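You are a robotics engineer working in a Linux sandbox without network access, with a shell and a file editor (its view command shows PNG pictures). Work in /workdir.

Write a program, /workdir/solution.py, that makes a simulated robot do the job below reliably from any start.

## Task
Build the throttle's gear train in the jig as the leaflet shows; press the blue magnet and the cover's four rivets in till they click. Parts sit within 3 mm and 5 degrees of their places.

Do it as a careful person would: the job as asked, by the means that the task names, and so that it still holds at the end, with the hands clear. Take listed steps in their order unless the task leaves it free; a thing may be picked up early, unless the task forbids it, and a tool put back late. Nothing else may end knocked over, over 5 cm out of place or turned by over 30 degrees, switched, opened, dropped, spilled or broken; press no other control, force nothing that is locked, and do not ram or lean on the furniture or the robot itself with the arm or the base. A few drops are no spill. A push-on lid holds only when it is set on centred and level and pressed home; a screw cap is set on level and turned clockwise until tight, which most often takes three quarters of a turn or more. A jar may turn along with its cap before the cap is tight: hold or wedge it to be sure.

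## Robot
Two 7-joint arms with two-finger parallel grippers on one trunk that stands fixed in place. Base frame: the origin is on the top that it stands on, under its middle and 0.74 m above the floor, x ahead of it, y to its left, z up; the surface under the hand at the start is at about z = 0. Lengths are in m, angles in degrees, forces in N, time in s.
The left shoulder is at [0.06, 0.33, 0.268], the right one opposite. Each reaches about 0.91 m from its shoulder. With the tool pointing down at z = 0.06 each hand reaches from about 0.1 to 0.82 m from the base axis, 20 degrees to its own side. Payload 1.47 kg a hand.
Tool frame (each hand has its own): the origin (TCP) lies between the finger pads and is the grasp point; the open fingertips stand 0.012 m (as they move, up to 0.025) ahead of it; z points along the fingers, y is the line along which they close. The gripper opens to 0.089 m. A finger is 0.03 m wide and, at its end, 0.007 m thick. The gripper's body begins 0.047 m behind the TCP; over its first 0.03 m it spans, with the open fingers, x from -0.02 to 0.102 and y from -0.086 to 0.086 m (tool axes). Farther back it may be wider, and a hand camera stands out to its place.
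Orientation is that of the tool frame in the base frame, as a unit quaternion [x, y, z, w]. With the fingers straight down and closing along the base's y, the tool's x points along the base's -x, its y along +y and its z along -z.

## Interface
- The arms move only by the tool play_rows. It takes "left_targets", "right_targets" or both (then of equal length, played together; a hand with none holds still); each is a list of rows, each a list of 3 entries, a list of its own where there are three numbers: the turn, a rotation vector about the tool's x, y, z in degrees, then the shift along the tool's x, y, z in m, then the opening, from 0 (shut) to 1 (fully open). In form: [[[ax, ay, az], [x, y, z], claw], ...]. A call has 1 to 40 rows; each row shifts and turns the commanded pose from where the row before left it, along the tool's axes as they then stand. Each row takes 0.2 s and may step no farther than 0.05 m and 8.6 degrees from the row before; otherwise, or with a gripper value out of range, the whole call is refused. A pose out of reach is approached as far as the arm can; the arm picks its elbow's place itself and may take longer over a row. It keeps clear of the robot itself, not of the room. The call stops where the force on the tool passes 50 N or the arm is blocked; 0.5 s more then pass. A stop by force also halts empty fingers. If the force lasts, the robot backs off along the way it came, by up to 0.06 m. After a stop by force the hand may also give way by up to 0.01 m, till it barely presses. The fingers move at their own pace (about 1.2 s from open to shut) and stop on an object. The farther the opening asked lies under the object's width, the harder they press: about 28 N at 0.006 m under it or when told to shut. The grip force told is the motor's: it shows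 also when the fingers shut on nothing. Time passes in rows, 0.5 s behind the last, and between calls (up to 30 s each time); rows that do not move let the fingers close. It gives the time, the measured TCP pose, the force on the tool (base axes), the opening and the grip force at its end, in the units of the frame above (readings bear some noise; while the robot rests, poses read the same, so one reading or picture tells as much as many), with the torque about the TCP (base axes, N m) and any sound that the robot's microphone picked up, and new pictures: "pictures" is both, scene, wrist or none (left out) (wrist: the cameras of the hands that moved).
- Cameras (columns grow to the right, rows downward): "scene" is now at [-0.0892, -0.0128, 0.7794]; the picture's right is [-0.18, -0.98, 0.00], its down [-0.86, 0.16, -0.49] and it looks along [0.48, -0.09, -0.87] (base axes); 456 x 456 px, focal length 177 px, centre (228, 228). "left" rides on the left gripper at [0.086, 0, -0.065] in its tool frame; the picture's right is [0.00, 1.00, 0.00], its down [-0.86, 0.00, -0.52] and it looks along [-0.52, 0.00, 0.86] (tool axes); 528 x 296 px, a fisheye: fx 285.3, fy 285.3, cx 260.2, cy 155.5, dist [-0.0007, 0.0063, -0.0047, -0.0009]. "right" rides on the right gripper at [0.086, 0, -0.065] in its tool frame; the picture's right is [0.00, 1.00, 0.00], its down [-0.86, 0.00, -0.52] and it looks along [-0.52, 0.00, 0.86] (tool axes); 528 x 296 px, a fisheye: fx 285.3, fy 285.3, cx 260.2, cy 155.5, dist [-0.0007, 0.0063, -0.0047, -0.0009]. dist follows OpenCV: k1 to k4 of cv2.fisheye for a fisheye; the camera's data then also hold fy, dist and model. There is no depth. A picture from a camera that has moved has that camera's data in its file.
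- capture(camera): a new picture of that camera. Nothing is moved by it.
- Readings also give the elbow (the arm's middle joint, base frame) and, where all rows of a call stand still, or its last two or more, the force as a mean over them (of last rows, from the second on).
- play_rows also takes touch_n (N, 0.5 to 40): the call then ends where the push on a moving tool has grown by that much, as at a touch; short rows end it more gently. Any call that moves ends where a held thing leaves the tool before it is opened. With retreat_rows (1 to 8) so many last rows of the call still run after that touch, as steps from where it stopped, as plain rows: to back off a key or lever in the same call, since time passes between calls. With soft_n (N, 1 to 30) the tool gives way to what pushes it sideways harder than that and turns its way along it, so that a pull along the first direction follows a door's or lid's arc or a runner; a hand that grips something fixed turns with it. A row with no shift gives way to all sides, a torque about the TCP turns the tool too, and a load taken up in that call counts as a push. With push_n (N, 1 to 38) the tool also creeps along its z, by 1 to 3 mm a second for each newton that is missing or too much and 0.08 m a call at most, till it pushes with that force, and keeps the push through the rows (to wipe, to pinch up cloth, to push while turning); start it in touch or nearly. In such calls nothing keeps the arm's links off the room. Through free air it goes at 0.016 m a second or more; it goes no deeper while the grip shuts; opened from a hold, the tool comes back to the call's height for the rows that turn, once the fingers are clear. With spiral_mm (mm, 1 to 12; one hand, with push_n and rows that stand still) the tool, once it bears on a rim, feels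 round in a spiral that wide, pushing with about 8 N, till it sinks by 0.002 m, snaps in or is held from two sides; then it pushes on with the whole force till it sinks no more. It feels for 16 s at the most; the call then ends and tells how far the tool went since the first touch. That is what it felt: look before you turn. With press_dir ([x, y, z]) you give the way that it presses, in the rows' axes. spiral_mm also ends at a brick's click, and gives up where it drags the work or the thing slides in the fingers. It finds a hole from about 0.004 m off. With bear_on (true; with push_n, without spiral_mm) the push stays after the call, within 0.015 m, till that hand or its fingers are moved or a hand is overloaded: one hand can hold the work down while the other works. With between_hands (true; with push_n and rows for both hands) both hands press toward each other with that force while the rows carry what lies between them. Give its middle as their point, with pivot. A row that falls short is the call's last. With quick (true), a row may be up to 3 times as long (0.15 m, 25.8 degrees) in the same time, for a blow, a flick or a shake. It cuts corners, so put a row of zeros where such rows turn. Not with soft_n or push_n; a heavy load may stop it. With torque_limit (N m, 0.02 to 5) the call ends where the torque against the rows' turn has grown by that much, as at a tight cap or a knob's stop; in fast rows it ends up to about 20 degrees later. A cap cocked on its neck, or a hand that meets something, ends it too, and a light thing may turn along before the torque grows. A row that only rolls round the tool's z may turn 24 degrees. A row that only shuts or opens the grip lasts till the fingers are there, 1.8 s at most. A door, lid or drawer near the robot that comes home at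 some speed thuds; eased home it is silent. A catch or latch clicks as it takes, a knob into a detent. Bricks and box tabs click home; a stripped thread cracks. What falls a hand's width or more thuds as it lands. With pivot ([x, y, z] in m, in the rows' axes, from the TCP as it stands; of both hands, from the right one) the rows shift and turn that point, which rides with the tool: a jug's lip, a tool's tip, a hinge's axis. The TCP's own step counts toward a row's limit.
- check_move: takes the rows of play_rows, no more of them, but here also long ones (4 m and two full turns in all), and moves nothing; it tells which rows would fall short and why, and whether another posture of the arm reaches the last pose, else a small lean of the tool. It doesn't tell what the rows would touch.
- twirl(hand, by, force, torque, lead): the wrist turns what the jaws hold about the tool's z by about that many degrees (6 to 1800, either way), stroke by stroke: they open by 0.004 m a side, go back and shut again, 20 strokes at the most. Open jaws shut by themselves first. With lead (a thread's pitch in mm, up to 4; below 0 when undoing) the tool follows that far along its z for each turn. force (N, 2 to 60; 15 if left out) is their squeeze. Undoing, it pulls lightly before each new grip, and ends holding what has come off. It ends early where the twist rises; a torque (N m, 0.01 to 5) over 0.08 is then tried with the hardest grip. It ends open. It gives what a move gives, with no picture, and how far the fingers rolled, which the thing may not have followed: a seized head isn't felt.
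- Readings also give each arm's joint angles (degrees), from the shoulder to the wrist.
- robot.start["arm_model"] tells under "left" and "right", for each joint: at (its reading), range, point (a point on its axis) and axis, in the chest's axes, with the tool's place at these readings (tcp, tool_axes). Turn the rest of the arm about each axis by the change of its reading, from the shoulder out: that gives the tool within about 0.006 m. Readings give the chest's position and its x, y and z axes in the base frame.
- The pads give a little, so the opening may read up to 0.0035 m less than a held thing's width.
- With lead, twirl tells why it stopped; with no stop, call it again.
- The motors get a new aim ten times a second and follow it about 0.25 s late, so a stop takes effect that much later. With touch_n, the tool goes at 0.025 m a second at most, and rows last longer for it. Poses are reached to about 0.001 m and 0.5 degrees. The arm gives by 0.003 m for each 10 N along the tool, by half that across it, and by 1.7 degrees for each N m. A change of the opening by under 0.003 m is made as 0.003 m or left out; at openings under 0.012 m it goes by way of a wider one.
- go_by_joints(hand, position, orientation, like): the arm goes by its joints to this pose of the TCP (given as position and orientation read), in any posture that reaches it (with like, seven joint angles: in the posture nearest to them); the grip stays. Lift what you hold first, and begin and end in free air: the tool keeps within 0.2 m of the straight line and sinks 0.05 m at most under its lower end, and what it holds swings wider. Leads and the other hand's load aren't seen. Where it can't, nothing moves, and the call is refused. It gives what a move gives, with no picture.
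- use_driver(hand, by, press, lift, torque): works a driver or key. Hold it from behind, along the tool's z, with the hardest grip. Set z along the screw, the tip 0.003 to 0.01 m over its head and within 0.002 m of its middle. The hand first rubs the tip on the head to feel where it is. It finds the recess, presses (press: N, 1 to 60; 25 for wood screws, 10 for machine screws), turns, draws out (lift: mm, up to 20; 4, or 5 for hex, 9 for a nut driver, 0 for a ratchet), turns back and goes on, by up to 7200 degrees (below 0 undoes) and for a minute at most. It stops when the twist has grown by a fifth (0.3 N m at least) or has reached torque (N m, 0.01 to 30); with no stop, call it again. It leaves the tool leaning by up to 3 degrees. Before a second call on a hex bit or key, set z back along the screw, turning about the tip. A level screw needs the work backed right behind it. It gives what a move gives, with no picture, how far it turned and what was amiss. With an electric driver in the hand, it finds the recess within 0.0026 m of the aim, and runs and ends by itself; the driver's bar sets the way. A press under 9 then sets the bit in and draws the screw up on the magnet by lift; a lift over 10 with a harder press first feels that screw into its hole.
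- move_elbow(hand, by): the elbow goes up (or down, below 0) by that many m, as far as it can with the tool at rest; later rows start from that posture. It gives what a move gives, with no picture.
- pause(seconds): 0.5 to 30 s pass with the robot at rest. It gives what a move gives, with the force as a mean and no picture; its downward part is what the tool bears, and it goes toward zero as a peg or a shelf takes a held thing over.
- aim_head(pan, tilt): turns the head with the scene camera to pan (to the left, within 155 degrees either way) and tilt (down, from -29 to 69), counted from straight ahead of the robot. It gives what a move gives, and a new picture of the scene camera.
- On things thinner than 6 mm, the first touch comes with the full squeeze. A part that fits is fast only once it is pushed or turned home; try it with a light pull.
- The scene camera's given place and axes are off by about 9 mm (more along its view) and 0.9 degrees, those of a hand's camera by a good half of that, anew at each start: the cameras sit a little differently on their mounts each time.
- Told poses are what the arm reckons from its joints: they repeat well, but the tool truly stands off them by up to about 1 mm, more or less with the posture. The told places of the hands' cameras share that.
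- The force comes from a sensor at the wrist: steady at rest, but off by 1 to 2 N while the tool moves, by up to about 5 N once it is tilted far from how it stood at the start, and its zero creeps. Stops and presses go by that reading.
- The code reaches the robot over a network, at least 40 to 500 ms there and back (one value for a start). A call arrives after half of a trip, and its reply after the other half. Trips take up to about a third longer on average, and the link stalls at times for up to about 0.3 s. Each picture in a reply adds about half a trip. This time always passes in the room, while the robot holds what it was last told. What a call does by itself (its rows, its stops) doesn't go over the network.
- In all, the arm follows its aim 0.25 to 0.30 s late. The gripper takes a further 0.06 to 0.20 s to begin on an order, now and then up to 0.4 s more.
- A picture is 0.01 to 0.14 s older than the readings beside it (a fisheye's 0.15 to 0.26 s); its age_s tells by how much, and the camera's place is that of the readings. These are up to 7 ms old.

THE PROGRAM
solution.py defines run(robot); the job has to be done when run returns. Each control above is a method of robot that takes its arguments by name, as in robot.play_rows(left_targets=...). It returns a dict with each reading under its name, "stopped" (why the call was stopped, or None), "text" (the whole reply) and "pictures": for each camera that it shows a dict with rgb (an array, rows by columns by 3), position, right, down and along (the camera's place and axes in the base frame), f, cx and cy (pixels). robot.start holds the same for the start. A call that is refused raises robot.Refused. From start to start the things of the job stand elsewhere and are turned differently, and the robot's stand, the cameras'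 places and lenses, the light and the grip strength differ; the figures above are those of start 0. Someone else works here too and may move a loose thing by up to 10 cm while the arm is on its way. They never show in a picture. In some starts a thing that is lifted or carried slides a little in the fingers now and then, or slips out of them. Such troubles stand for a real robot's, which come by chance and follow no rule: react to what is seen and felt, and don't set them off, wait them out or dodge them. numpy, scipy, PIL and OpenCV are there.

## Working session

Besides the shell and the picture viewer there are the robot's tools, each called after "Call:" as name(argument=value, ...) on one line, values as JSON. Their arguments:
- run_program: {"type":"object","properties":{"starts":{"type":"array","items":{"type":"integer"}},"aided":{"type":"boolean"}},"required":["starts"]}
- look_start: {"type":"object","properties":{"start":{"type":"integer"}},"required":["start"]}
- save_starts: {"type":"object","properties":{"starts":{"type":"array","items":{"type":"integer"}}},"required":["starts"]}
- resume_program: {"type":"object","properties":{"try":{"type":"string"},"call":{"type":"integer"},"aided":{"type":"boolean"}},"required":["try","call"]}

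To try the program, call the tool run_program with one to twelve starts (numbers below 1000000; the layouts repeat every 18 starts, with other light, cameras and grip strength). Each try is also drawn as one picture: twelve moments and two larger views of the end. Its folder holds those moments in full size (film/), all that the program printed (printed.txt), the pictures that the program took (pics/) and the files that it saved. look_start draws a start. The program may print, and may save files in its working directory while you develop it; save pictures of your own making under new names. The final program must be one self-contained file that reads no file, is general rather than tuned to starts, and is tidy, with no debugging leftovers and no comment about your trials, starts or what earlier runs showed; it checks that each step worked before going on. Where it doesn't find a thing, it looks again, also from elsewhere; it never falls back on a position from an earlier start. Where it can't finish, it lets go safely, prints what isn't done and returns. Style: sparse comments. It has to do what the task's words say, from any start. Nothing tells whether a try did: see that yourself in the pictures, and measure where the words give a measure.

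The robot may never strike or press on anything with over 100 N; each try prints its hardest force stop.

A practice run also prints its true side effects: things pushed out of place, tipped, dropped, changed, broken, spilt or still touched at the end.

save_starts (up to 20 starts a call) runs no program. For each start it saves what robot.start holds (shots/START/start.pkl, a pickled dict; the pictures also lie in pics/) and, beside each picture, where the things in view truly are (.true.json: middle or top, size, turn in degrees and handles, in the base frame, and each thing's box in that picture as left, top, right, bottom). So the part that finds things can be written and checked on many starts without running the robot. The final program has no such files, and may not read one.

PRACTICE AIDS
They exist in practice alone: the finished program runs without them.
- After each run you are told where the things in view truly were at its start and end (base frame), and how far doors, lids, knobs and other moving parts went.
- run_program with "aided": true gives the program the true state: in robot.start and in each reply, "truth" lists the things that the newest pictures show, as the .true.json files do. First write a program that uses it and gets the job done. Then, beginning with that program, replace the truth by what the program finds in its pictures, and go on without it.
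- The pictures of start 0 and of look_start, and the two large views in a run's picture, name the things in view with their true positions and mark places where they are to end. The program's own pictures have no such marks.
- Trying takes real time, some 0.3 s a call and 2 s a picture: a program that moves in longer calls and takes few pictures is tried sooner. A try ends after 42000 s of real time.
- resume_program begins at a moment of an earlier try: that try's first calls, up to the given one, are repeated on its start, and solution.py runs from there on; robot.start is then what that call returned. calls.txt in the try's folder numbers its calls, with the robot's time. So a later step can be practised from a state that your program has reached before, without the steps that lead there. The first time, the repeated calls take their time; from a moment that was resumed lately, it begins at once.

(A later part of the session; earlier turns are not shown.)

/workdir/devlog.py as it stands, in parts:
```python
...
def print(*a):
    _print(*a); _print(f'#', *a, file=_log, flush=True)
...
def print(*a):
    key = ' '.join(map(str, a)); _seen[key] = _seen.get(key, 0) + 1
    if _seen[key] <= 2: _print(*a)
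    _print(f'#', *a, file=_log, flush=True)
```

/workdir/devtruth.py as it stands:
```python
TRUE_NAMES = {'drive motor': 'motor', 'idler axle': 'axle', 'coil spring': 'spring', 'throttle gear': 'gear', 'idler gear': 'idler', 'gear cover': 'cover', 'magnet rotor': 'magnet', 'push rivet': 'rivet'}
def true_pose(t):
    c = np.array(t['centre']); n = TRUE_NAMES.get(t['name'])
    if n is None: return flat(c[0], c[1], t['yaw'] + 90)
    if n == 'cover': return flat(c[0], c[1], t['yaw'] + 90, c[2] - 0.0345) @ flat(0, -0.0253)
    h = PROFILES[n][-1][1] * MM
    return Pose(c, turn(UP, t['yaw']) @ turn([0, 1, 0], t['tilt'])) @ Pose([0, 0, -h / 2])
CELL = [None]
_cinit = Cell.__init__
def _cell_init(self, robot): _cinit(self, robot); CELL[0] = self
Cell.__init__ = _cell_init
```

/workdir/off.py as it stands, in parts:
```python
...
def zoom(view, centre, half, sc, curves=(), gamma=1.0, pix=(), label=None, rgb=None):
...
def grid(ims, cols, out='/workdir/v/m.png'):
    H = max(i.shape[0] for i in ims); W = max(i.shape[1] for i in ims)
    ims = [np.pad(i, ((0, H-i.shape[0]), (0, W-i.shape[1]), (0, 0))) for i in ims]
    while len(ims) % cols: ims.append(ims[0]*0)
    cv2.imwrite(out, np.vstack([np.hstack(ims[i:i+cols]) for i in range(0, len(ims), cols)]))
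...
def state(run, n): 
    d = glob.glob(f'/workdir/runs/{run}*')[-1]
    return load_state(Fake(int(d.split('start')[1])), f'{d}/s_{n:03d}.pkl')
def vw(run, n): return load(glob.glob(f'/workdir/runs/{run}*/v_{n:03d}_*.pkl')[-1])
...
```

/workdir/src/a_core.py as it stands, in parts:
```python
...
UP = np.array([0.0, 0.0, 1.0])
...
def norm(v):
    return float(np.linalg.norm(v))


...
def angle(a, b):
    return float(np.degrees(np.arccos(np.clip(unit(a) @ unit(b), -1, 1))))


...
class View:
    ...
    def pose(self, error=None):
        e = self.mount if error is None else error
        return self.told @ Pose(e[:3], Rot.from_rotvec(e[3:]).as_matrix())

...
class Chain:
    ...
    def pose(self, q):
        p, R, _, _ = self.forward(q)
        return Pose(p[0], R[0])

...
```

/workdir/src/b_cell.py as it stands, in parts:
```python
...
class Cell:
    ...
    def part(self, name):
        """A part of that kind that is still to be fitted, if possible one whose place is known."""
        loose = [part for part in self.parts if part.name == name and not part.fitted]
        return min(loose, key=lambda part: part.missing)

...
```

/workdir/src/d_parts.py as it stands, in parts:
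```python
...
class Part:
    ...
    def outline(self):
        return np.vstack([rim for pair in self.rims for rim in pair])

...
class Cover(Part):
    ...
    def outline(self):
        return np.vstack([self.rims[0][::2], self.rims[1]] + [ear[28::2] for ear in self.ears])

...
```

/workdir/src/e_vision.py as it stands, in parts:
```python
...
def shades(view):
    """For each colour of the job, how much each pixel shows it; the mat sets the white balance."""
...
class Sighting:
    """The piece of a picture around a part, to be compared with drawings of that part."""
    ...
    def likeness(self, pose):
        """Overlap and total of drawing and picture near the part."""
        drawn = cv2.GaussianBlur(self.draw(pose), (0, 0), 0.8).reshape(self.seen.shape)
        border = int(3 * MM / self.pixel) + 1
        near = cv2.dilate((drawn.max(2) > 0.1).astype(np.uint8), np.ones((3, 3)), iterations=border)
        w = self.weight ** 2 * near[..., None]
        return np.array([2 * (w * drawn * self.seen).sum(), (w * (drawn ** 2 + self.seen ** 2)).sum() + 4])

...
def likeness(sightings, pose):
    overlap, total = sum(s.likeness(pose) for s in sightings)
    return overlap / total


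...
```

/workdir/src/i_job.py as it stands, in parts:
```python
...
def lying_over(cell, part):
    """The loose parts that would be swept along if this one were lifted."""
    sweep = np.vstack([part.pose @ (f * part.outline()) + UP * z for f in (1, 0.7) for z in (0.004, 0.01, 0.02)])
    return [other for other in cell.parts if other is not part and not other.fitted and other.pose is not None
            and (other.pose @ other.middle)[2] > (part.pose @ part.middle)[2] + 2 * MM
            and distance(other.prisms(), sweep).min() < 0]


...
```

Call:
run_program(starts=[73,74,75,76,77,78], aided=true)

```text
start 73: the program ran to its end; ended at 1779 s after 891 calls; force stops 0; side effects: none; picture: runs/038_start73/film.png
truly, at the start (base frame, m): drive motor middle [0.23, 0.006, 0.032], turned 37.0 degrees; idler axle middle [0.35, 0.245, 0.029], turned -90.0 degrees; throttle gear middle [0.185, 0.085, 0.008], turned 38.0 degrees; idler gear middle [0.274, 0.064, 0.014], turned -43.0 degrees; gear cover middle [0.395, -0.278, 0.035], turned -31.0 degrees; magnet rotor middle [0.226, -0.123, 0.007], turned -19.0 degrees; push rivet middle [0.304, -0.422, 0.007], turned -35.0 degrees; push rivet middle [0.112, -0.095, 0.007], turned 82.0 degrees; push rivet middle [0.277, -0.506, 0.007], turned 177.0 degrees; push rivet middle [0.136, 0.015, 0.007], turned 13.0 degrees; gear train leaflet middle [0.621, -0.003, 0.133], turned -92.0 degrees
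truly, at the end (base frame, m): gear cover middle [0.31, -0.077, 0.113], turned -90.0 degrees; push rivet middle [0.258, -0.103, 0.102], turned 167.0 degrees; push rivet middle [0.353, -0.041, 0.102], turned 14.0 degrees; push rivet middle [0.267, -0.041, 0.102], turned 149.0 degrees; push rivet middle [0.362, -0.103, 0.102], turned 46.0 degrees
axle: the arm did not get there
looking: a move was refused: it found no way there; nothing moved
spring: the spring is nowhere to be seen
spring: the spring is nowhere to be seen
cover: the arm did not get there
cover: the cover has moved
The gear train is built; the magnet and all four rivets clicked.

start 74: the program ran to its end; ended at 1013 s after 508 calls; force stops 0; side effects: none; picture: runs/038_start74/film.png
truly, at the start (base frame, m): drive motor middle [0.247, 0.141, 0.032], turned -120.0 degrees; idler axle middle [0.35, 0.345, 0.029], turned -90.0 degrees; coil spring middle [0.204, 0.047, 0.006], turned -161.0 degrees; throttle gear middle [0.474, 0.281, 0.008], turned 88.0 degrees; idler gear middle [0.385, 0.131, 0.014], turned -134.0 degrees; gear cover middle [0.409, -0.305, 0.035], turned 158.0 degrees; magnet rotor middle [0.465, -0.193, 0.007], turned -79.0 degrees; push rivet middle [0.199, -0.353, 0.007], turned -118.0 degrees; push rivet middle [0.119, 0.023, 0.007], turned -87.0 degrees; push rivet middle [0.211, -0.077, 0.007], turned 115.0 degrees; push rivet middle [0.291, -0.248, 0.007], turned -120.0 degrees; gear train leaflet middle [0.617, -0.017, 0.133], turned -90.0 degrees
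truly, at the end (base frame, m): gear cover middle [0.31, 0.023, 0.113], turned -90.0 degrees; push rivet middle [0.267, 0.059, 0.102], turned 166.0 degrees; push rivet middle [0.362, -0.003, 0.102], turned -45.0 degrees; push rivet middle [0.353, 0.059, 0.102], turned -18.0 degrees; push rivet middle [0.258, -0.003, 0.102], turned 149.0 degrees
spring: the arm did not get there
The gear train is built; the magnet and all four rivets clicked.

start 75: the program ran to its end; ended at 871 s after 485 calls; force stops 0; side effects: none; picture: runs/038_start75/film.png
truly, at the start (base frame, m): drive motor middle [0.431, 0.276, 0.032], turned 83.0 degrees; idler axle middle [0.35, 0.395, 0.029], turned -90.0 degrees; coil spring middle [0.157, 0.23, 0.006], turned -123.0 degrees; throttle gear middle [0.403, 0.496, 0.008], turned 136.0 degrees; idler gear middle [0.296, 0.227, 0.014], turned 8.0 degrees; gear cover middle [0.349, -0.274, 0.035], turned 1.0 degrees; magnet rotor middle [0.24, -0.02, 0.007], turned 71.0 degrees; push rivet middle [0.442, 0.059, 0.007], turned 145.0 degrees; push rivet middle [0.388, -0.039, 0.007], turned -20.0 degrees; push rivet middle [0.459, 0.0, 0.007], turned 53.0 degrees; push rivet middle [0.176, -0.034, 0.007], turned -1.0 degrees; gear train leaflet middle [0.607, 0.072, 0.133], turned -89.0 degrees
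truly, at the end (base frame, m): gear cover middle [0.31, 0.073, 0.113], turned -90.0 degrees; push rivet middle [0.267, 0.109, 0.102], turned 180.0 degrees; push rivet middle [0.353, 0.109, 0.102], turned -15.0 degrees; push rivet middle [0.258, 0.047, 0.102], turned -164.0 degrees; push rivet middle [0.362, 0.047, 0.102], turned 0.0 degrees
The gear train is built; the magnet and all four rivets clicked.

start 76: the program ran to its end; ended at 972 s after 495 calls; force stops 0; side effects: none; picture: runs/038_start76/film.png
truly, at the start (base frame, m): drive motor middle [0.474, 0.026, 0.032], turned 110.0 degrees; idler axle middle [0.4, 0.395, 0.029], turned -90.0 degrees; coil spring middle [0.203, 0.09, 0.006], turned 91.0 degrees; throttle gear middle [0.455, 0.236, 0.008], turned -42.0 degrees; idler gear middle [0.49, 0.232, 0.014], turned 4.0 degrees; gear cover middle [0.154, -0.121, 0.035], turned 157.0 degrees; magnet rotor middle [0.494, -0.106, 0.007], turned 55.0 degrees; push rivet middle [0.359, 0.229, 0.007], turned -78.0 degrees; push rivet middle [0.338, -0.06, 0.007], turned 20.0 degrees; push rivet middle [0.318, -0.025, 0.013], turned -95.0 degrees; push rivet middle [0.178, -0.269, 0.007], turned -31.0 degrees; gear train leaflet middle [0.662, 0.084, 0.133], turned -94.0 degrees
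truly, at the end (base frame, m): gear cover middle [0.36, 0.072, 0.113], turned -90.0 degrees; push rivet middle [0.403, 0.109, 0.102], turned -42.0 degrees; push rivet middle [0.412, 0.047, 0.102], turned -19.0 degrees; push rivet middle [0.308, 0.047, 0.102], turned -150.0 degrees; push rivet middle [0.317, 0.109, 0.102], turned -164.0 degrees
The gear train is built; the magnet and all four rivets clicked.

start 77: the program ran to its end; ended at 765 s after 453 calls; force stops 0; side effects: none; picture: runs/038_start77/film.png
truly, at the start (base frame, m): drive motor middle [0.474, 0.349, 0.032], turned 99.0 degrees; idler axle middle [0.4, 0.295, 0.029], turned -90.0 degrees; coil spring middle [0.173, 0.272, 0.006], turned -110.0 degrees; throttle gear middle [0.163, 0.052, 0.008], turned -32.0 degrees; idler gear middle [0.24, 0.138, 0.014], turned 104.0 degrees; gear cover middle [0.407, -0.385, 0.035], turned 166.0 degrees; magnet rotor middle [0.415, -0.257, 0.007], turned -52.0 degrees; push rivet middle [0.473, -0.123, 0.007], turned 64.0 degrees; push rivet middle [0.223, -0.021, 0.007], turned 77.0 degrees; push rivet middle [0.39, -0.167, 0.007], turned 113.0 degrees; push rivet middle [0.464, -0.204, 0.007], turned -33.0 degrees; gear train leaflet middle [0.605, 0.067, 0.133], turned -88.0 degrees
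truly, at the end (base frame, m): gear cover middle [0.36, -0.028, 0.113], turned -90.0 degrees; push rivet middle [0.317, 0.009, 0.102], turned 147.0 degrees; push rivet middle [0.403, 0.009, 0.102], turned 75.0 degrees; push rivet middle [0.412, -0.053, 0.102], turned 43.0 degrees; push rivet middle [0.308, -0.053, 0.102], turned 139.0 degrees
The gear train is built; the magnet and all four rivets clicked.

start 78: the program ran to its end; ended at 739 s after 444 calls; force stops 0; side effects: none; picture: runs/038_start78/film.png
truly, at the start (base frame, m): drive motor middle [0.304, 0.415, 0.032], turned 172.0 degrees; idler axle middle [0.4, 0.345, 0.029], turned -90.0 degrees; coil spring middle [0.321, 0.266, 0.006], turned -63.0 degrees; throttle gear middle [0.231, 0.226, 0.008], turned 176.0 degrees; idler gear middle [0.184, 0.094, 0.014], turned -130.0 degrees; gear cover middle [0.397, -0.183, 0.035], turned -70.0 degrees; magnet rotor middle [0.35, 0.127, 0.007], turned -92.0 degrees; push rivet middle [0.389, 0.177, 0.007], turned 165.0 degrees; push rivet middle [0.24, -0.348, 0.007], turned -145.0 degrees; push rivet middle [0.246, 0.027, 0.007], turned 30.0 degrees; push rivet middle [0.328, -0.296, 0.007], turned -129.0 degrees; gear train leaflet middle [0.641, 0.115, 0.133], turned -101.0 degrees
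truly, at the end (base frame, m): gear cover middle [0.36, 0.023, 0.113], turned -90.0 degrees; push rivet middle [0.412, -0.003, 0.102], turned 29.0 degrees; push rivet middle [0.317, 0.059, 0.102], turned 175.0 degrees; push rivet middle [0.403, 0.059, 0.102], turned 28.0 degrees; push rivet middle [0.308, -0.003, 0.102], turned -135.0 degrees
The gear train is built; the magnet and all four rivets clicked.
```

```bash
cd /workdir && python3 sm.py 038; cat /tmp/t45.log | grep -E "FAIL|NOWAY|NOVIEW"; wc -l /tmp/t45.log
```

```text
== 038_start73
21 # level left -0.1 True
44 # level right -0.2 True
135 # axle: the arm did not get there
138 # racked 0.66 -1.82 err [-25.5 165.1  26. ] tilt 0/90 yaw 0/-178.0
152 # gripped v_152_see_gripped axle 0.8 0.73 [-1.5  0.  -0. ] TRUE [ 2.5 -0.  -0.1] tilt 90/90
156 # held v_156_insert axle 0.62 0.1 [-2.8  0.   0. ] 0.55 TRUE [ 1.5 -0.7  1.1] tilt 180/0
159 # in TRUE [ 1.4 -0.3  0.7] tilt 178/0
174 # inspect spring 0.0 err [0.  1.1 0. ] tilt 0/0 yaw 4/-87.0
228 # inspect spring 0.0 at [ 268.7 -101.2   55.8] tilt 0
251 # looking: a move was refused: it found no way there; nothing moved
293 # spring: the spring is nowhere to be seen
     (x3)
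481 # relay idler left (14, 0) 1.0 48 [0.45 0.03 0.  ] 0
635 # OTHER POSTURE [ 45. -24.   0. 128.   0.  76. -44.] [  20.  -19.   -0.  146.   -0.   52. -113.]
635 # cover: the arm did not get there
645 # hover cover 0.68 0.92 [-12.37 -30.87   0.  ] err [14.4 31.8 -0.5] tilt 0/0 yaw 31/-63.0 True
645 # cover: the cover has moved
682 # relay rivet right (14, 7) 7.7 48 [0.2  0.09 0.01] 90
734 # relay rivet left (14, 6) 7.4 48 [0.44 0.02 0.01] 90
744 # gripped v_744_see_gripped rivet 0.76 0.64 [-1.7  0.   0. ] TRUE [ 2.3  0.2 -0. ] tilt 90/90
798 # relay rivet right (14, 7) 7.3 48 [0.2  0.09 0.01] 90
829 # held v_829_insert rivet 0.92 0.67 [-1.3  0.  -2.2] 0.26 TRUE [-2.3 -0.2 -1.4] tilt 0/0
884 # The gear train is built; the magnet and all four rivets clicked.
   end 886
== 038_start74
21 # level left -0.5 True
44 # level right -0.2 True
140 140 t287.0 c41 r293 l swing_to<follow<travel<carry   p [212. ...  g 0.1 J[ 20 -16  41 144  12  59  -8] heard: thud | stopped (left hand): the held thing left the tool; th
140 # spring: the arm did not get there
227 # in TRUE [-0.8 -0.2 -1.2] tilt 5/1
346 # relay rivet right (26, 6) 13.2 48 [ 0.41 -0.13  0.01] 90
449 # relay rivet left (14, 3) 11.4 48 [0.2  0.18 0.01] 90
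458 # aslant [45.  0.  0.]
505 # The gear train is built; the magnet and all four rivets clicked.
   end 508
== 038_start75
22 # level left -1.1 True
45 # level right -0.2 True
74 # held v_074_insert motor 0.44 0.88 [0. 0. 4.] 0.76 TRUE [1.1 0.8 0.3] tilt 0/0
90 # racked 0.6 -0.39 err [-0.9  2.6 -0. ] tilt 0/0 yaw 0/-90.0
101 # held v_101_insert axle 0.14 0.03 [-0.  -0.   6.7] 0.73 TRUE [0.9 0.7 0.6] tilt 0/0
161 # held v_161_insert gear 0.96 0.69 [-0.   0.  -1.9] 0.72 TRUE [-2.5 -0.5  0.8] tilt 0/0
197 # in TRUE [ 0.5  0.1 -0.4] tilt 6/0
226 # held v_226_insert idler 0.87 0.15 [-0.   0.  -2.4] 0.75 TRUE [-1.9  0.1 -0.1] tilt 1/0
278 # relay rivet right (14, 6) 6.5 48 [ 0.41 -0.11  0.01] 90
339 # relay rivet right (14, 6) 7.0 48 [ 0.41 -0.08  0.01] 90
430 # relay rivet right (14, 4) 5.7 48 [ 0.41 -0.08  0.01] 90
482 # The gear train is built; the magnet and all four rivets clicked.
   end 485
== 038_start76
21 # level left 0.5 True
45 # level right -0.0 True
67 # hover motor 0.81 1.0 [-4.02  2.1   0.  ] err [-2.8  0.9  0. ] tilt 0/0 yaw -5/110.0 True
71 # gripped v_071_see_gripped motor 0.76 0.94 [ 0.3 -0.  -0. ] TRUE [ 2.8  0.7 -0. ] tilt 0/0
75 # held v_075_insert motor 0.55 0.88 [0.  0.  2.5] 0.75 TRUE [ 2.5 -0.1  0.2] tilt 0/0
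102 # held v_102_insert axle 0.21 0.07 [0.  0.  6.9] 0.73 TRUE [ 2.  -1.  -0.4] tilt 0/0
154 # relay idler left (14, 0) 1.0 48 [0.21 0.03 0.  ] 0
164 # held v_164_lay idler 0.94 0.49 [0.  0.  1.4] 0.74 TRUE [2.5 0.6 0.6] tilt 0/0
371 # relay rivet right (6, 10) 16.0 48 [ 0.44 -0.1   0.01] 90
383 # gripped v_383_see_gripped rivet 0.18 0.02 [ 5.3  0.  -3.1] TRUE [ 1.8  0.2 -1.1] tilt 180/180
388 # held v_388_lay rivet 0.99 0.19 [ 0.2 -0.   0.4] 0.26 TRUE [ 3.3 -1.4 -0.4] tilt 90/90
437 # relay rivet left (28, 7) 14.9 48 [ 0.44 -0.08  0.01] 90
493 # The gear train is built; the magnet and all four rivets clicked.
   end 495
== 038_start77
21 # level left 0.9 True
45 # level right -0.1 True
74 # gripped v_074_see_gripped motor 0.55 0.89 [ 0.1  0.  -0. ] TRUE [ 2.8  0.5 -0. ] tilt 0/0
83 # in TRUE [ 2.8 -0.7 -0.7] tilt 0/0
102 # gripped v_102_see_gripped axle 0.16 0.02 [ 1. -0. -0.] TRUE [ 2.3 -0.8  0. ] tilt 1/0
127 # hover spring 0.93 1.0 [-1.16  1.01  0.  ] err [-2.8  1.1  0. ] tilt 0/0 yaw 3/-110.0 True
131 # gripped v_131_see_gripped spring 0.95 0.81 [-2.6  0.   1.5] TRUE [ 2.6 -0.4 -1.5] tilt 0/0
260 # held v_260_insert cover 0.98 0.34 [0.  0.  4.6] 0.79 TRUE [0.1 0.3 4.5] tilt 1/0
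314 # relay rivet left (14, 4) 6.2 48 [0.2  0.21 0.01] 90
450 # The gear train is built; the magnet and all four rivets clicked.
   end 452
== 038_start78
21 # level left -0.3 True
45 # level right -0.0 True
157 # inspect gear 0.31 err [ 52.2 -11.2   3.4] tilt 155/0 yaw 56/175.0
170 # gripped v_170_see_gripped gear 0.9 0.91 [-3.9 -0.   2.2] TRUE [ 0.5  0.1 -0.3] tilt 0/0
441 # The gear train is built; the magnet and all four rivets clicked.
   end 443
17 188 motor[131. 183.]: relay:motor(29, 2)3 | rivet[119.  80.]: relay:rivet(14, 7)7 | rivet[ 230. -143.]: relay:rivet(6, 6)12 | rivet[ 73. 228.]: roll NOWAY-pick relay:rivet(28, 5)21 | rivet[ 149. -207.]: relay:rivet(26, 6)14
30 201 rivet[ 142. -264.]: roll roll FAIL | rivet[ 90. 106.]: relay:rivet(14, 7)10 | rivet[  94. -200.]: relay:rivet(14, 4)6
23 /tmp/t45.log
```

```bash
cd /workdir && awk '/^118 /{f=1} /^180 /{f=0} f' runs/038_start73/log.txt | cut -c1-250 | grep -v "look<look<look_at"; echo; awk '/^628 /{f=1} /^650 /{f=0} f' runs/038_start73/log.txt | cut -c1-420
```

```text
118 t246.5 c45 r255 r swing_to<follow<travel<press   p [309.7, -40.9, 172.0] F [0.6, 0.0, 0.0] w 0.0 g 20.1 J[ 47 -13   2 140   0  53 -71] 
119 t248.4 c45 r256 r line<press<fit_part<run 5 {'touch_n': 4} p [309.7, -40.7, 150.1] F [0.7, 0.1, 0.3] w 0.0 g 20.0  
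120 t252.4 c45 r258 r line<press<fit_part<run 16 {'touch_n': 4} p [310.1, -39.9, 130.3] F [0.6, 0.1, 0.2] w 0.0 g 20.2  stopped in row 16 (right hand): TOUCH
# press touch motor [ 0.5  0.7 -0.3]
# press end [ 0.5  0.7 -0.3] [-0.1  0.  -0.1] 0
121 t254.3 c45 r259 r line<press<fit_part<run 5  p [309.0, -41.4, 171.2] F [0.5, 0.2, 0.1] w 0.0 g 19.8  
122 t254.3 c45 r260 r look<look<press<fit_part   p [309.0, -41.4, 171.2] F [0.5, 0.2, 0.1] w 0.0 g None  taken
# pressed [([0.4, 61.3, 74.0], 0, -17.0)]
# STATE 122 axle
123 t257.3 c46 r262 r swing_to<follow<travel<look_at   p [349.8, 245.3, 101.3] F [0.6, -0.1, 0.2] w 0.0 g 19.9 J[ 34  51  44  77 -36  67 -98] 
# racked 0.46 -0.31 err [ 0.3 -0.1 -0. ] tilt 0/0 yaw 0/-90.0
# plan left (6, 0) 1.1 [ 0.  0. 49.] 18 [0. 0. 1.]
125 t260.6 c46 r265 l grip<take<fetch<fit_part 1  p [195.1, 563.6, 347.6] F [0.3, -0.5, 0.1] w 18.5 g 0.0  
126 t262.6 c46 r266 r swing_to<follow<park<travel   p [539.6, -323.2, 271.8] F [1.0, -0.2, 0.4] w 0.0 g 20.3 J[ -8   4  17 105 -17  77 -50] 
127 t264.7 c46 r268 r swing_to<follow<park<travel   p [195.2, -563.4, 348.0] F [0.9, -0.2, 0.2] w 0.0 g 19.9 J[-58 -41  -1 132  -1  89   1] 
128 t267.2 c46 r269 l swing_to<follow<travel<take   p [349.7, 244.4, 99.5] F [0.2, -0.3, 0.2] w 18.5 g 0.1 J[ 15 -20   1 160   1  40  46] 
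129 t267.2 c46 r270 l look<look<take<fetch   p [349.7, 244.4, 99.5] F [0.2, -0.3, 0.2] w 18.5 g None  taken
# racked 0.54 -0.39 err [-0.5  1.4 -0. ] tilt 0/0 yaw 0/-90.0
130 t268.7 c46 r271 l line<settle<take<fetch 1  p [349.3, 246.6, 90.3] F [0.3, -0.4, 0.3] w 18.5 g 0.0  
131 t271.3 c46 r272 l line<take<fetch<fit_part 9 {'touch_n': 6} p [349.8, 246.2, 55.1] F [0.3, -0.3, 0.2] w 18.5 g 0.0  
132 t272.9 c46 r273 l grip<take<fetch<fit_part 1  p [349.9, 245.9, 55.1] F [1.1, -2.0, 0.3] w 5.9 g 27.4  
133 t272.9 c46 r274 l look<look<see_gripped<take   p [349.9, 245.9, 55.1] F [1.1, -2.0, 0.3] w 5.9 g None  taken
# gripped v_133_see_gripped axle 0.0 0.0 [ 0.6  0.  -0. ] TRUE [-0.3  0.8  0. ] tilt 1/0
134 t276.1 c46 r277 l line<lift<take<fetch 9 {'touch_n': 10} p [349.6, 246.6, 99.8] F [0.5, -0.3, 0.0] w 5.9 g 26.8  
135 t278.7 c47 r279 l swing_to<follow<travel<carry   p [353.4, 28.4, 155.3] F [1.2, -1.3, 0.0] w 0.0 g 20.1 J[ 36  -4  10 134   0  50  -9] stopped (left hand): the held thing left the tool; the commanded pose is now the measured one
# axle: the arm did not get there
136 t279.9 c47 r280 l grip<recover<fit_part<run 1  p [355.5, 32.7, 155.0] F [0.5, -0.4, 0.4] w 11.8 g 0.1  
# STATE 136 axle
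137 t282.5 c47 r282 l swing_to<follow<travel<look_at   p [352.7, 244.0, 100.7] F [0.4, -0.3, 0.1] w 11.8 g 0.1 J[ 17 -20   0 160   0  40 -13] 
# racked 0.66 -1.82 err [-25.5 165.1  26. ] tilt 0/90 yaw 0/-178.0
139 t285.6 c48 r285 l swing_to<follow<travel<look_at   p [333.1, 63.3, 279.4] F [0.3, -0.5, 0.3] w 11.8 g 0.0 J[ 40 -40   1 154  17  38 -30] 
141 t289.2 c48 r288 l swing_to<follow<travel<look_at   p [375.0, 98.2, 82.7] F [0.3, -0.2, 0.1] w 11.8 g 0.0 J[ 34  -3   0 149  19  29 -72] 
143 t293.1 c49 r292 l swing_to<follow<travel<look_at   p [389.8, 84.3, 83.0] F [0.4, 0.0, -0.2] w 11.8 g 0.0 J[ 36   8  -1 133   7  47  30] 
# inspect axle 0.94 err [0.5 2.3 0. ] tilt 90/90 yaw 92/-178.0
# plan left (6, 6) 12.2 [-23.4   0.   51.5] 18 [0. 0. 1.]
145 t300.1 c54 r305 l grip<take<fetch<fit_part 1  p [389.7, 84.4, 82.8] F [0.5, 0.0, -0.1] w 18.1 g 0.0  
146 t302.7 c54 r306 l swing_to<follow<travel<take   p [372.9, 113.2, 72.1] F [0.5, -0.5, 0.1] w 18.1 g 0.2 J[ 32   0   3 147   0  34 -53] 
147 t302.7 c54 r307 l look<look<take<fetch   p [372.9, 113.2, 72.1] F [0.5, -0.5, 0.1] w 18.1 g None  taken
# hover axle 0.89 1.0 [-0.33  0.16  0.  ] err [0.1 2.5 0. ] tilt 90/90 yaw 92/-178.0 True
148 t304.2 c54 r308 l line<settle<take<fetch 1  p [372.2, 113.1, 61.7] F [0.3, -0.1, 0.3] w 18.1 g 0.0  
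149 t306.9 c54 r309 l line<take<fetch<fit_part 9 {'touch_n': 6} p [372.7, 113.1, 28.2] F [0.4, -0.2, 0.3] w 18.1 g 0.1  
150 t308.9 c54 r310 l line<take<fetch<fit_part 7 {'touch_n': 3} p [372.6, 113.3, 25.2] F [0.4, 0.0, 0.6] w 18.1 g 0.0  stopped in row 6 (left hand): TOUCH
151 t310.5 c54 r311 l grip<take<fetch<fit_part 1  p [372.6, 113.3, 25.1] F [0.3, 0.0, 0.2] w 5.6 g 27.2  
152 t310.5 c54 r312 l look<look<see_gripped<take   p [372.6, 113.3, 25.1] F [0.3, 0.0, 0.2] w 5.6 g None  taken
# gripped v_152_see_gripped axle 0.8 0.73 [-1.5  0.  -0. ] TRUE [ 2.5 -0.  -0.1] tilt 90/90
153 t313.7 c54 r314 l line<lift<take<fetch 9 {'touch_n': 10} p [372.4, 113.3, 70.1] F [0.3, -0.3, 0.0] w 5.6 g 26.7  
154 t318.4 c55 r319 l swing_to<follow<travel<carry   p [315.7, -43.2, 241.2] F [0.0, 0.0, -0.6] w 5.6 g 27.7 J[ 19   2   4 146  98  85  31] 
155 t319.8 c55 r320 l swing_to<follow<travel<carry   p [316.7, -43.6, 151.3] F [0.3, -0.3, -0.3] w 5.6 g 27.1 J[ 23  20   0 143  98  87  18] 
156 t319.8 c55 r321 l look<look<insert<fit_part   p [316.7, -43.6, 151.3] F [0.3, -0.3, -0.3] w 5.6 g None  taken
# held v_156_insert axle 0.62 0.1 [-2.8  0.   0. ] 0.55 TRUE [ 1.5 -0.7  1.1] tilt 180/0
157 t321.3 c55 r323 l line<settle<insert<fit_part 1  p [316.2, -43.7, 149.3] F [0.1, 0.1, -0.6] w 5.6 g 26.9  
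158 t325.7 c55 r326 l line<insert<fit_part<run 21 {'touch_n': 4} p [316.3, -43.9, 125.2] F [0.1, -0.6, 0.1] w 5.6 g 27.4  stopped in row 18 (left hand): TOUCH
# down axle [ 0.1 -0.3  1.4]
159 t325.7 c55 r327 l look<look<insert<fit_part   p [316.3, -43.9, 125.2] F [0.1, -0.6, 0.1] w 5.6 g None  taken
# in TRUE [ 1.4 -0.3  0.7] tilt 178/0
160 t327.4 c55 r328 l grip<let_go<insert<fit_part 1  p [316.2, -43.9, 125.2] F [0.0, -0.4, -0.3] w 12.9 g 0.0  
161 t330.0 c55 r330 l line<lift<insert<fit_part 9 {'touch_n': 10} p [315.7, -43.8, 170.1] F [-0.1, -0.1, -0.3] w 12.9 g 0.0  
162 t330.0 c55 r330 l look<look<insert<fit_part   p [315.7, -43.8, 170.1] F [-0.1, -0.1, -0.3] w 12.9 g None  taken
# seated axle 0.57 0.08 [([0.4, 35.3, 95.0], 180, -60.0)]
163 t332.1 c55 r332 l grip<press<fit_part<run 1  p [315.8, -43.7, 169.8] F [0.0, -0.2, -0.4] w 0.0 g 22.3  
164 t333.9 c55 r333 l swing_to<follow<travel<press   p [316.0, -43.5, 225.0] F [0.3, -0.4, -0.6] w 0.0 g 22.5 J[ 22   5   2 146  98  86  28] 
165 t335.9 c55 r335 l swing_to<follow<travel<press   p [231.8, -24.9, 150.5] F [0.5, 0.2, -0.5] w 0.0 g 22.7 J[ 32   4   9 134  48  70  28] 
166 t337.8 c55 r336 l swing_to<follow<travel<press   p [310.6, -65.2, 183.9] F [0.4, -0.7, 0.1] w 0.0 g 22.9 J[ 42   3  16 122  -1  56  28] 
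167 t339.7 c55 r337 l line<press<fit_part<run 5 {'touch_n': 4} p [310.7, -64.9, 161.7] F [0.1, -0.3, 0.4] w 0.0 g 22.6  
168 t343.7 c55 r339 l line<press<fit_part<run 16 {'touch_n': 4} p [310.4, -65.1, 142.2] F [0.4, -0.6, 0.7] w 0.0 g 21.5  stopped in row 16 (left hand): TOUCH
# press touch axle [-0.1  0.  -0.2]
# press end [-0.1  0.  -0.2] [ 0.3 -0.3  0.3] 0
169 t345.6 c55 r341 l line<press<fit_part<run 5  p [310.4, -65.0, 183.1] F [0.3, -0.4, -0.1] w 0.0 g 22.5  
170 t345.6 c55 r342 l look<look<press<fit_part   p [310.4, -65.0, 183.1] F [0.3, -0.4, -0.1] w 0.0 g None  taken
# pressed [([0.4, 35.3, 95.0], 180, -60.0)]
# STATE 170 spring
171 t351.0 c56 r346 l swing_to<follow<travel<look_at   p [289.7, 99.1, 75.8] F [0.4, -0.4, 0.2] w 0.0 g 22.1 J[  30   -8    0  157   49   43 -130] 
173 t355.4 c57 r351 l swing_to<follow<travel<look_at   p [269.2, 50.1, 85.5] F [0.2, -0.2, 0.0] w 0.0 g 22.6 J[ 43  -3  13 146  -6  45 -30] 
# inspect spring 0.0 err [0.  1.1 0. ] tilt 0/0 yaw 4/-87.0
175 t359.2 c59 r355 l swing_to<follow<travel<look_at   p [269.5, 104.7, 280.2] F [0.6, -0.5, 0.1] w 0.0 g 22.6 J[ 31 -51  -1 156  29  61 -71] 
177 t363.5 c60 r360 l swing_to<follow<park<travel   p [194.3, 564.2, 348.2] F [0.2, -0.7, 0.1] w 0.0 g 22.5 J[-58 -40  -2 132  -1  89   1] 
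178 t365.9 c60 r361 r swing_to<follow<travel<look_at   p [315.9, -279.2, 308.1] F [0.5, 0.1, 0.1] w 0.0 g 19.9 J[-22 -56  19 145  22  82  73] 
179 t368.4 c60 r363 r swing_to<follow<travel<look_at   p [184.3, -82.1, 227.0] F [0.7, 0.4, 0.0] w 0.0 g 20.5 J[ 12 -71  39 159  44  76 144] 

628 t1287.6 c209 r1269 r swing_to<follow<travel<take   p [394.6, -278.3, 121.7] F [0.4, 0.1, -0.1] w 30.7 g 0.1 J[  10  -16   -1  152    0   43 -140] 
629 t1287.6 c209 r1270 r look<look<take<fetch   p [394.6, -278.3, 121.7] F [0.4, 0.1, -0.1] w 30.7 g None  taken
# hover cover 0.98 0.9 [-0.54 -0.29 -0.  ] err [-0.2 -0.5 -0.5] tilt 0/0 yaw 59/-31.0 True
630 t1289.2 c209 r1270 r line<settle<take<fetch 1  p [394.5, -278.5, 111.9] F [0.2, 0.0, 0.0] w 30.7 g 0.2  
631 t1291.8 c209 r1272 r line<take<fetch<fit_part 9 {'touch_n': 6} p [394.7, -277.8, 76.3] F [0.2, 0.1, 0.1] w 30.7 g 0.1  
632 t1293.4 c209 r1273 r grip<take<fetch<fit_part 1  p [394.6, -277.9, 76.3] F [0.4, -0.2, 0.9] w 20.0 g 23.2  
633 t1293.4 c209 r1274 r look<look<see_gripped<take   p [394.6, -277.9, 76.3] F [0.4, -0.2, 0.9] w 20.0 g None  taken
# gripped v_633_see_gripped cover 0.98 0.71 [-0.2  0.  -0. ] TRUE [ 0.1  0.  -0.5] tilt 0/0
634 t1296.7 c209 r1277 r line<lift<take<fetch 9 {'touch_n': 10} p [394.0, -278.4, 121.9] F [0.2, 0.1, -0.9] w 20.0 g 23.4  
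635 t1299.3 c210 r1280 r swing_to<follow<travel<carry   p [395.1, -212.2, 172.2] F [0.4, -0.3, 0.6] w 10.7 g 0.1 J[  20  -19    0  146    0   52 -113] stopped (right hand): the held thing left the tool; the commanded pose is now the measured one
# OTHER POSTURE [ 45. -24.   0. 128.   0.  76. -44.] [  20.  -19.   -0.  146.   -0.   52. -113.]
# cover: the arm did not get there
636 t1300.7 c210 r1281 r grip<recover<fit_part<run 1  p [394.0, -214.0, 169.7] F [0.3, 0.2, 0.0] w 22.9 g 0.0  
# STATE 636 cover
637 t1302.7 c210 r1282 r swing_to<follow<travel<look_at   p [395.1, -252.2, 280.3] F [-0.1, 0.1, -1.0] w 22.9 g 0.1 J[  -5  -27   -2  138   31   75 -106] 
638 t1302.7 c210 r1283 r look<look<look_at<seek   p [395.1, -252.2, 280.3] F [-0.1, 0.1, -1.0] w 22.9 g None  taken
639 t1305.3 c211 r1285 r swing_to<follow<travel<look_at   p [431.8, -236.8, 149.9] F [-0.5, 0.5, -1.3] w 22.9 g 0.0 J[  -1   -9    0  144   40   54 -118] 
640 t1305.3 c211 r1285 r look<look<look_at<inspect   p [431.8, -236.8, 149.9] F [-0.5, 0.5, -1.3] w 22.9 g None  taken
641 t1308.2 c211 r1287 r swing_to<follow<travel<look_at   p [390.8, -173.4, 147.5] F [0.4, -0.2, -0.1] w 22.9 g 0.1 J[  28  -16    0  150  -11   43 -113] 
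642 t1308.2 c211 r1288 r look<look<look_at<inspect   p [390.8, -173.4, 147.5] F [0.4, -0.2, -0.1] w 22.9 g None  taken
# inspect cover 0.95 err [-0.3 -0.4 -0.5] tilt 0/0 yaw 29/-61.0
# plan right (19, 0) 0.3 [ 0.  26.  76.7] 31 [0. 0. 1.]
643 t1311.0 c212 r1290 r grip<take<fetch<fit_part 1  p [391.1, -173.7, 148.1] F [0.3, -0.2, 0.1] w 30.7 g 0.0  
644 t1312.3 c212 r1291 r swing_to<follow<travel<take   p [431.9, -198.1, 121.5] F [0.5, 0.1, 0.1] w 30.7 g 0.1 J[ 24  -5  -4 141   0  44 -99] 
645 t1312.3 c212 r1292 r look<look<take<fetch   p [431.9, -198.1, 121.5] F [0.5, 0.1, 0.1] w 30.7 g None  taken
# hover cover 0.68 0.92 [-12.37 -30.87   0.  ] err [14.4 31.8 -0.5] tilt 0/0 yaw 31/-63.0 True
# cover: the cover has moved
# STATE 645 cover
646 t1315.2 c213 r1294 r swing_to<follow<travel<look_at   p [419.0, -268.9, 150.8] F [-0.3, 0.4, -1.1] w 30.7 g 0.1 J[  -6  -11    0  145   38   56 -121] 
647 t1315.2 c213 r1295 r look<look<look_at<inspect   p [419.0, -268.9, 150.8] F [-0.3, 0.4, -1.1] w 30.7 g None  taken
648 t1318.1 c214 r1297 r swing_to<follow<travel<look_at   p [378.5, -204.9, 148.3] F [0.4, -0.1, -0.1] w 30.7 g 0.0 J[  25  -22    0  154  -11   43 -117] 
649 t1318.1 c214 r1298 r look<look<look_at<inspect   p [378.5, -204.9, 148.3] F [0.4, -0.1, -0.1] w 30.7 g None  taken
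# inspect cover 0.94 err [ 0.  -0.  -0.5] tilt 0/0 yaw 26/-63.0
```

View /workdir/runs/038_start73/film.png

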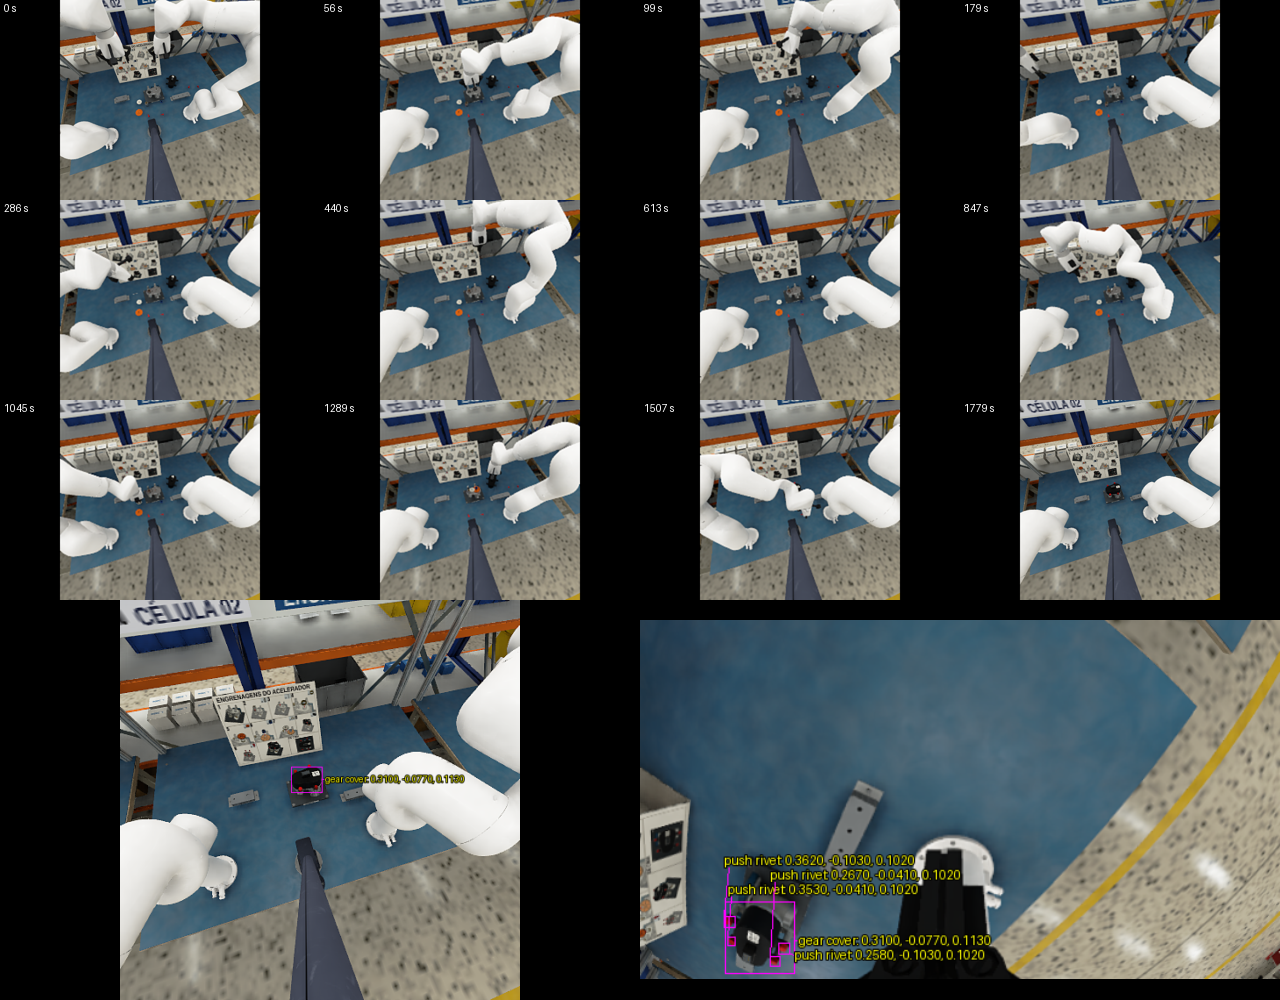

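```bash
cd /workdir && grep -n "^#" runs/038_start73/log.txt | awk -F: '$1>200 && $1<600' | cut -c1-150 | head -40; cat > t46.py <<'E'
from off import *
run='038_start73'
cell=state(run,170); part=cell.part('spring'); idl=cell.part('idler')
print(part.pose.p*1e3, idl.pose.p*1e3, angle(idl.pose.axis,UP), lying_over(cell,part))
ims=[]
for k in (172,174):
    v=vw(run,k); c=part.pose@part.middle; half=0.04/norm(c-v.eye)*285
    s=Sighting(cell,v,part,part.pose); print(s.share, angle(v.eye-c,UP), likeness([s],part.pose))
    ims.append(zoom(v,c,half,170/half)); ims.append(zoom(v,c,half,170/half,[part.pose@part.outline()],rgb=(np.dstack([shades(v)['brass']]*3)*255).astype(np.uint8)))
grid(ims,4)
E
OMP_NUM_THREADS=1 python3 t46.py
```

```text
201:# press end [-0.1  0.  -0.2] [ 0.3 -0.3  0.3] 0
204:# pressed [([0.4, 35.3, 95.0], 180, -60.0)]
205:# STATE 170 spring
210:# inspect spring 0.0 err [0.  1.1 0. ] tilt 0/0 yaw 4/-87.0
265:# inspect spring 0.0 at [ 268.7 -101.2   55.8] tilt 0
292:# looking: a move was refused: it found no way there; nothing moved
335:# spring: the spring is nowhere to be seen
336:# STATE 293 spring
398:# spring: the spring is nowhere to be seen
399:# STATE 354 spring
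461:# spring: the spring is nowhere to be seen
462:# STATE 415 spring
524:# inspect spring 0.9 err [1.3 0.6 0. ] tilt 0/0 yaw -8/-87.0
530:# inspect idler 0.98 err [-0.9  0.1 -0.5] tilt 0/0 yaw 2/-43.0
531:# relay idler left (14, 0) 1.0 48 [0.45 0.03 0.  ] 0
539:# hover idler 0.99 1.0 [1.13 1.47 0.  ] err [ 0.3  1.6 -0.5] tilt 0/0 yaw 2/-43.0 True
544:# gripped v_492_see_gripped idler 0.96 0.44 [-0.6  0.  -0. ] TRUE [-0.3  0.2 -0.5] tilt 0/0
548:# held v_495_lay idler 0.94 0.43 [-0.  -0.  -0.9] 0.74 TRUE [-0.5  0.7 -0.7] tilt 0/0
553:# STATE 499 spring
558:# inspect spring 0.9 err [-0.2  2.   0. ] tilt 0/0 yaw 7/-87.0
559:# plan left (31, 0) 3.2 [ 0.   0.  27.3] 43 [0. 0. 1.]
563:# hover spring 0.91 1.0 [-0.13 -0.45  0.  ] err [-0.4  1.6  0. ] tilt 0/0 yaw 7/-87.0 True
568:# gripped v_510_see_gripped spring 0.85 0.78 [-0.3 -0.   0. ] TRUE [-0.8  0.3  0. ] tilt 0/0
573:# jig 48 [-0.32 -0.1   0.14 -0.03] 0.22
574:# held v_514_insert spring 0.88 0.78 [ 0.   0.  -0.7] 0.71 TRUE [-0.3  0.6  0. ] tilt 0/0
580:# down spring [ 0.2 -0.4 -0. ]
582:# in TRUE [-0.2  0.4  0.1] tilt 0/0
586:# seated spring 0.83 0.81 [([0.5, 0.3, 84.0], 0, -123.0)]
591:# press touch spring [ 0.4 -0.6 -0.4]
592:# press end [ 0.4 -0.6 -0.4] [-0.3 -0.1  0.3] 0
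595:# pressed [([0.5, -0.7, 84.0], 0, -123.0)]
596:# STATE 529 gear
[269.6   64.25   0.  ] [273.82  65.22   0.  ] 0.00011459665254114654 [<off.Part object at 0x7fada5f6c7d0>]
0.0 3.0217806770307782 0.0
0.16678314061993815 37.592929885633396 0.0
```

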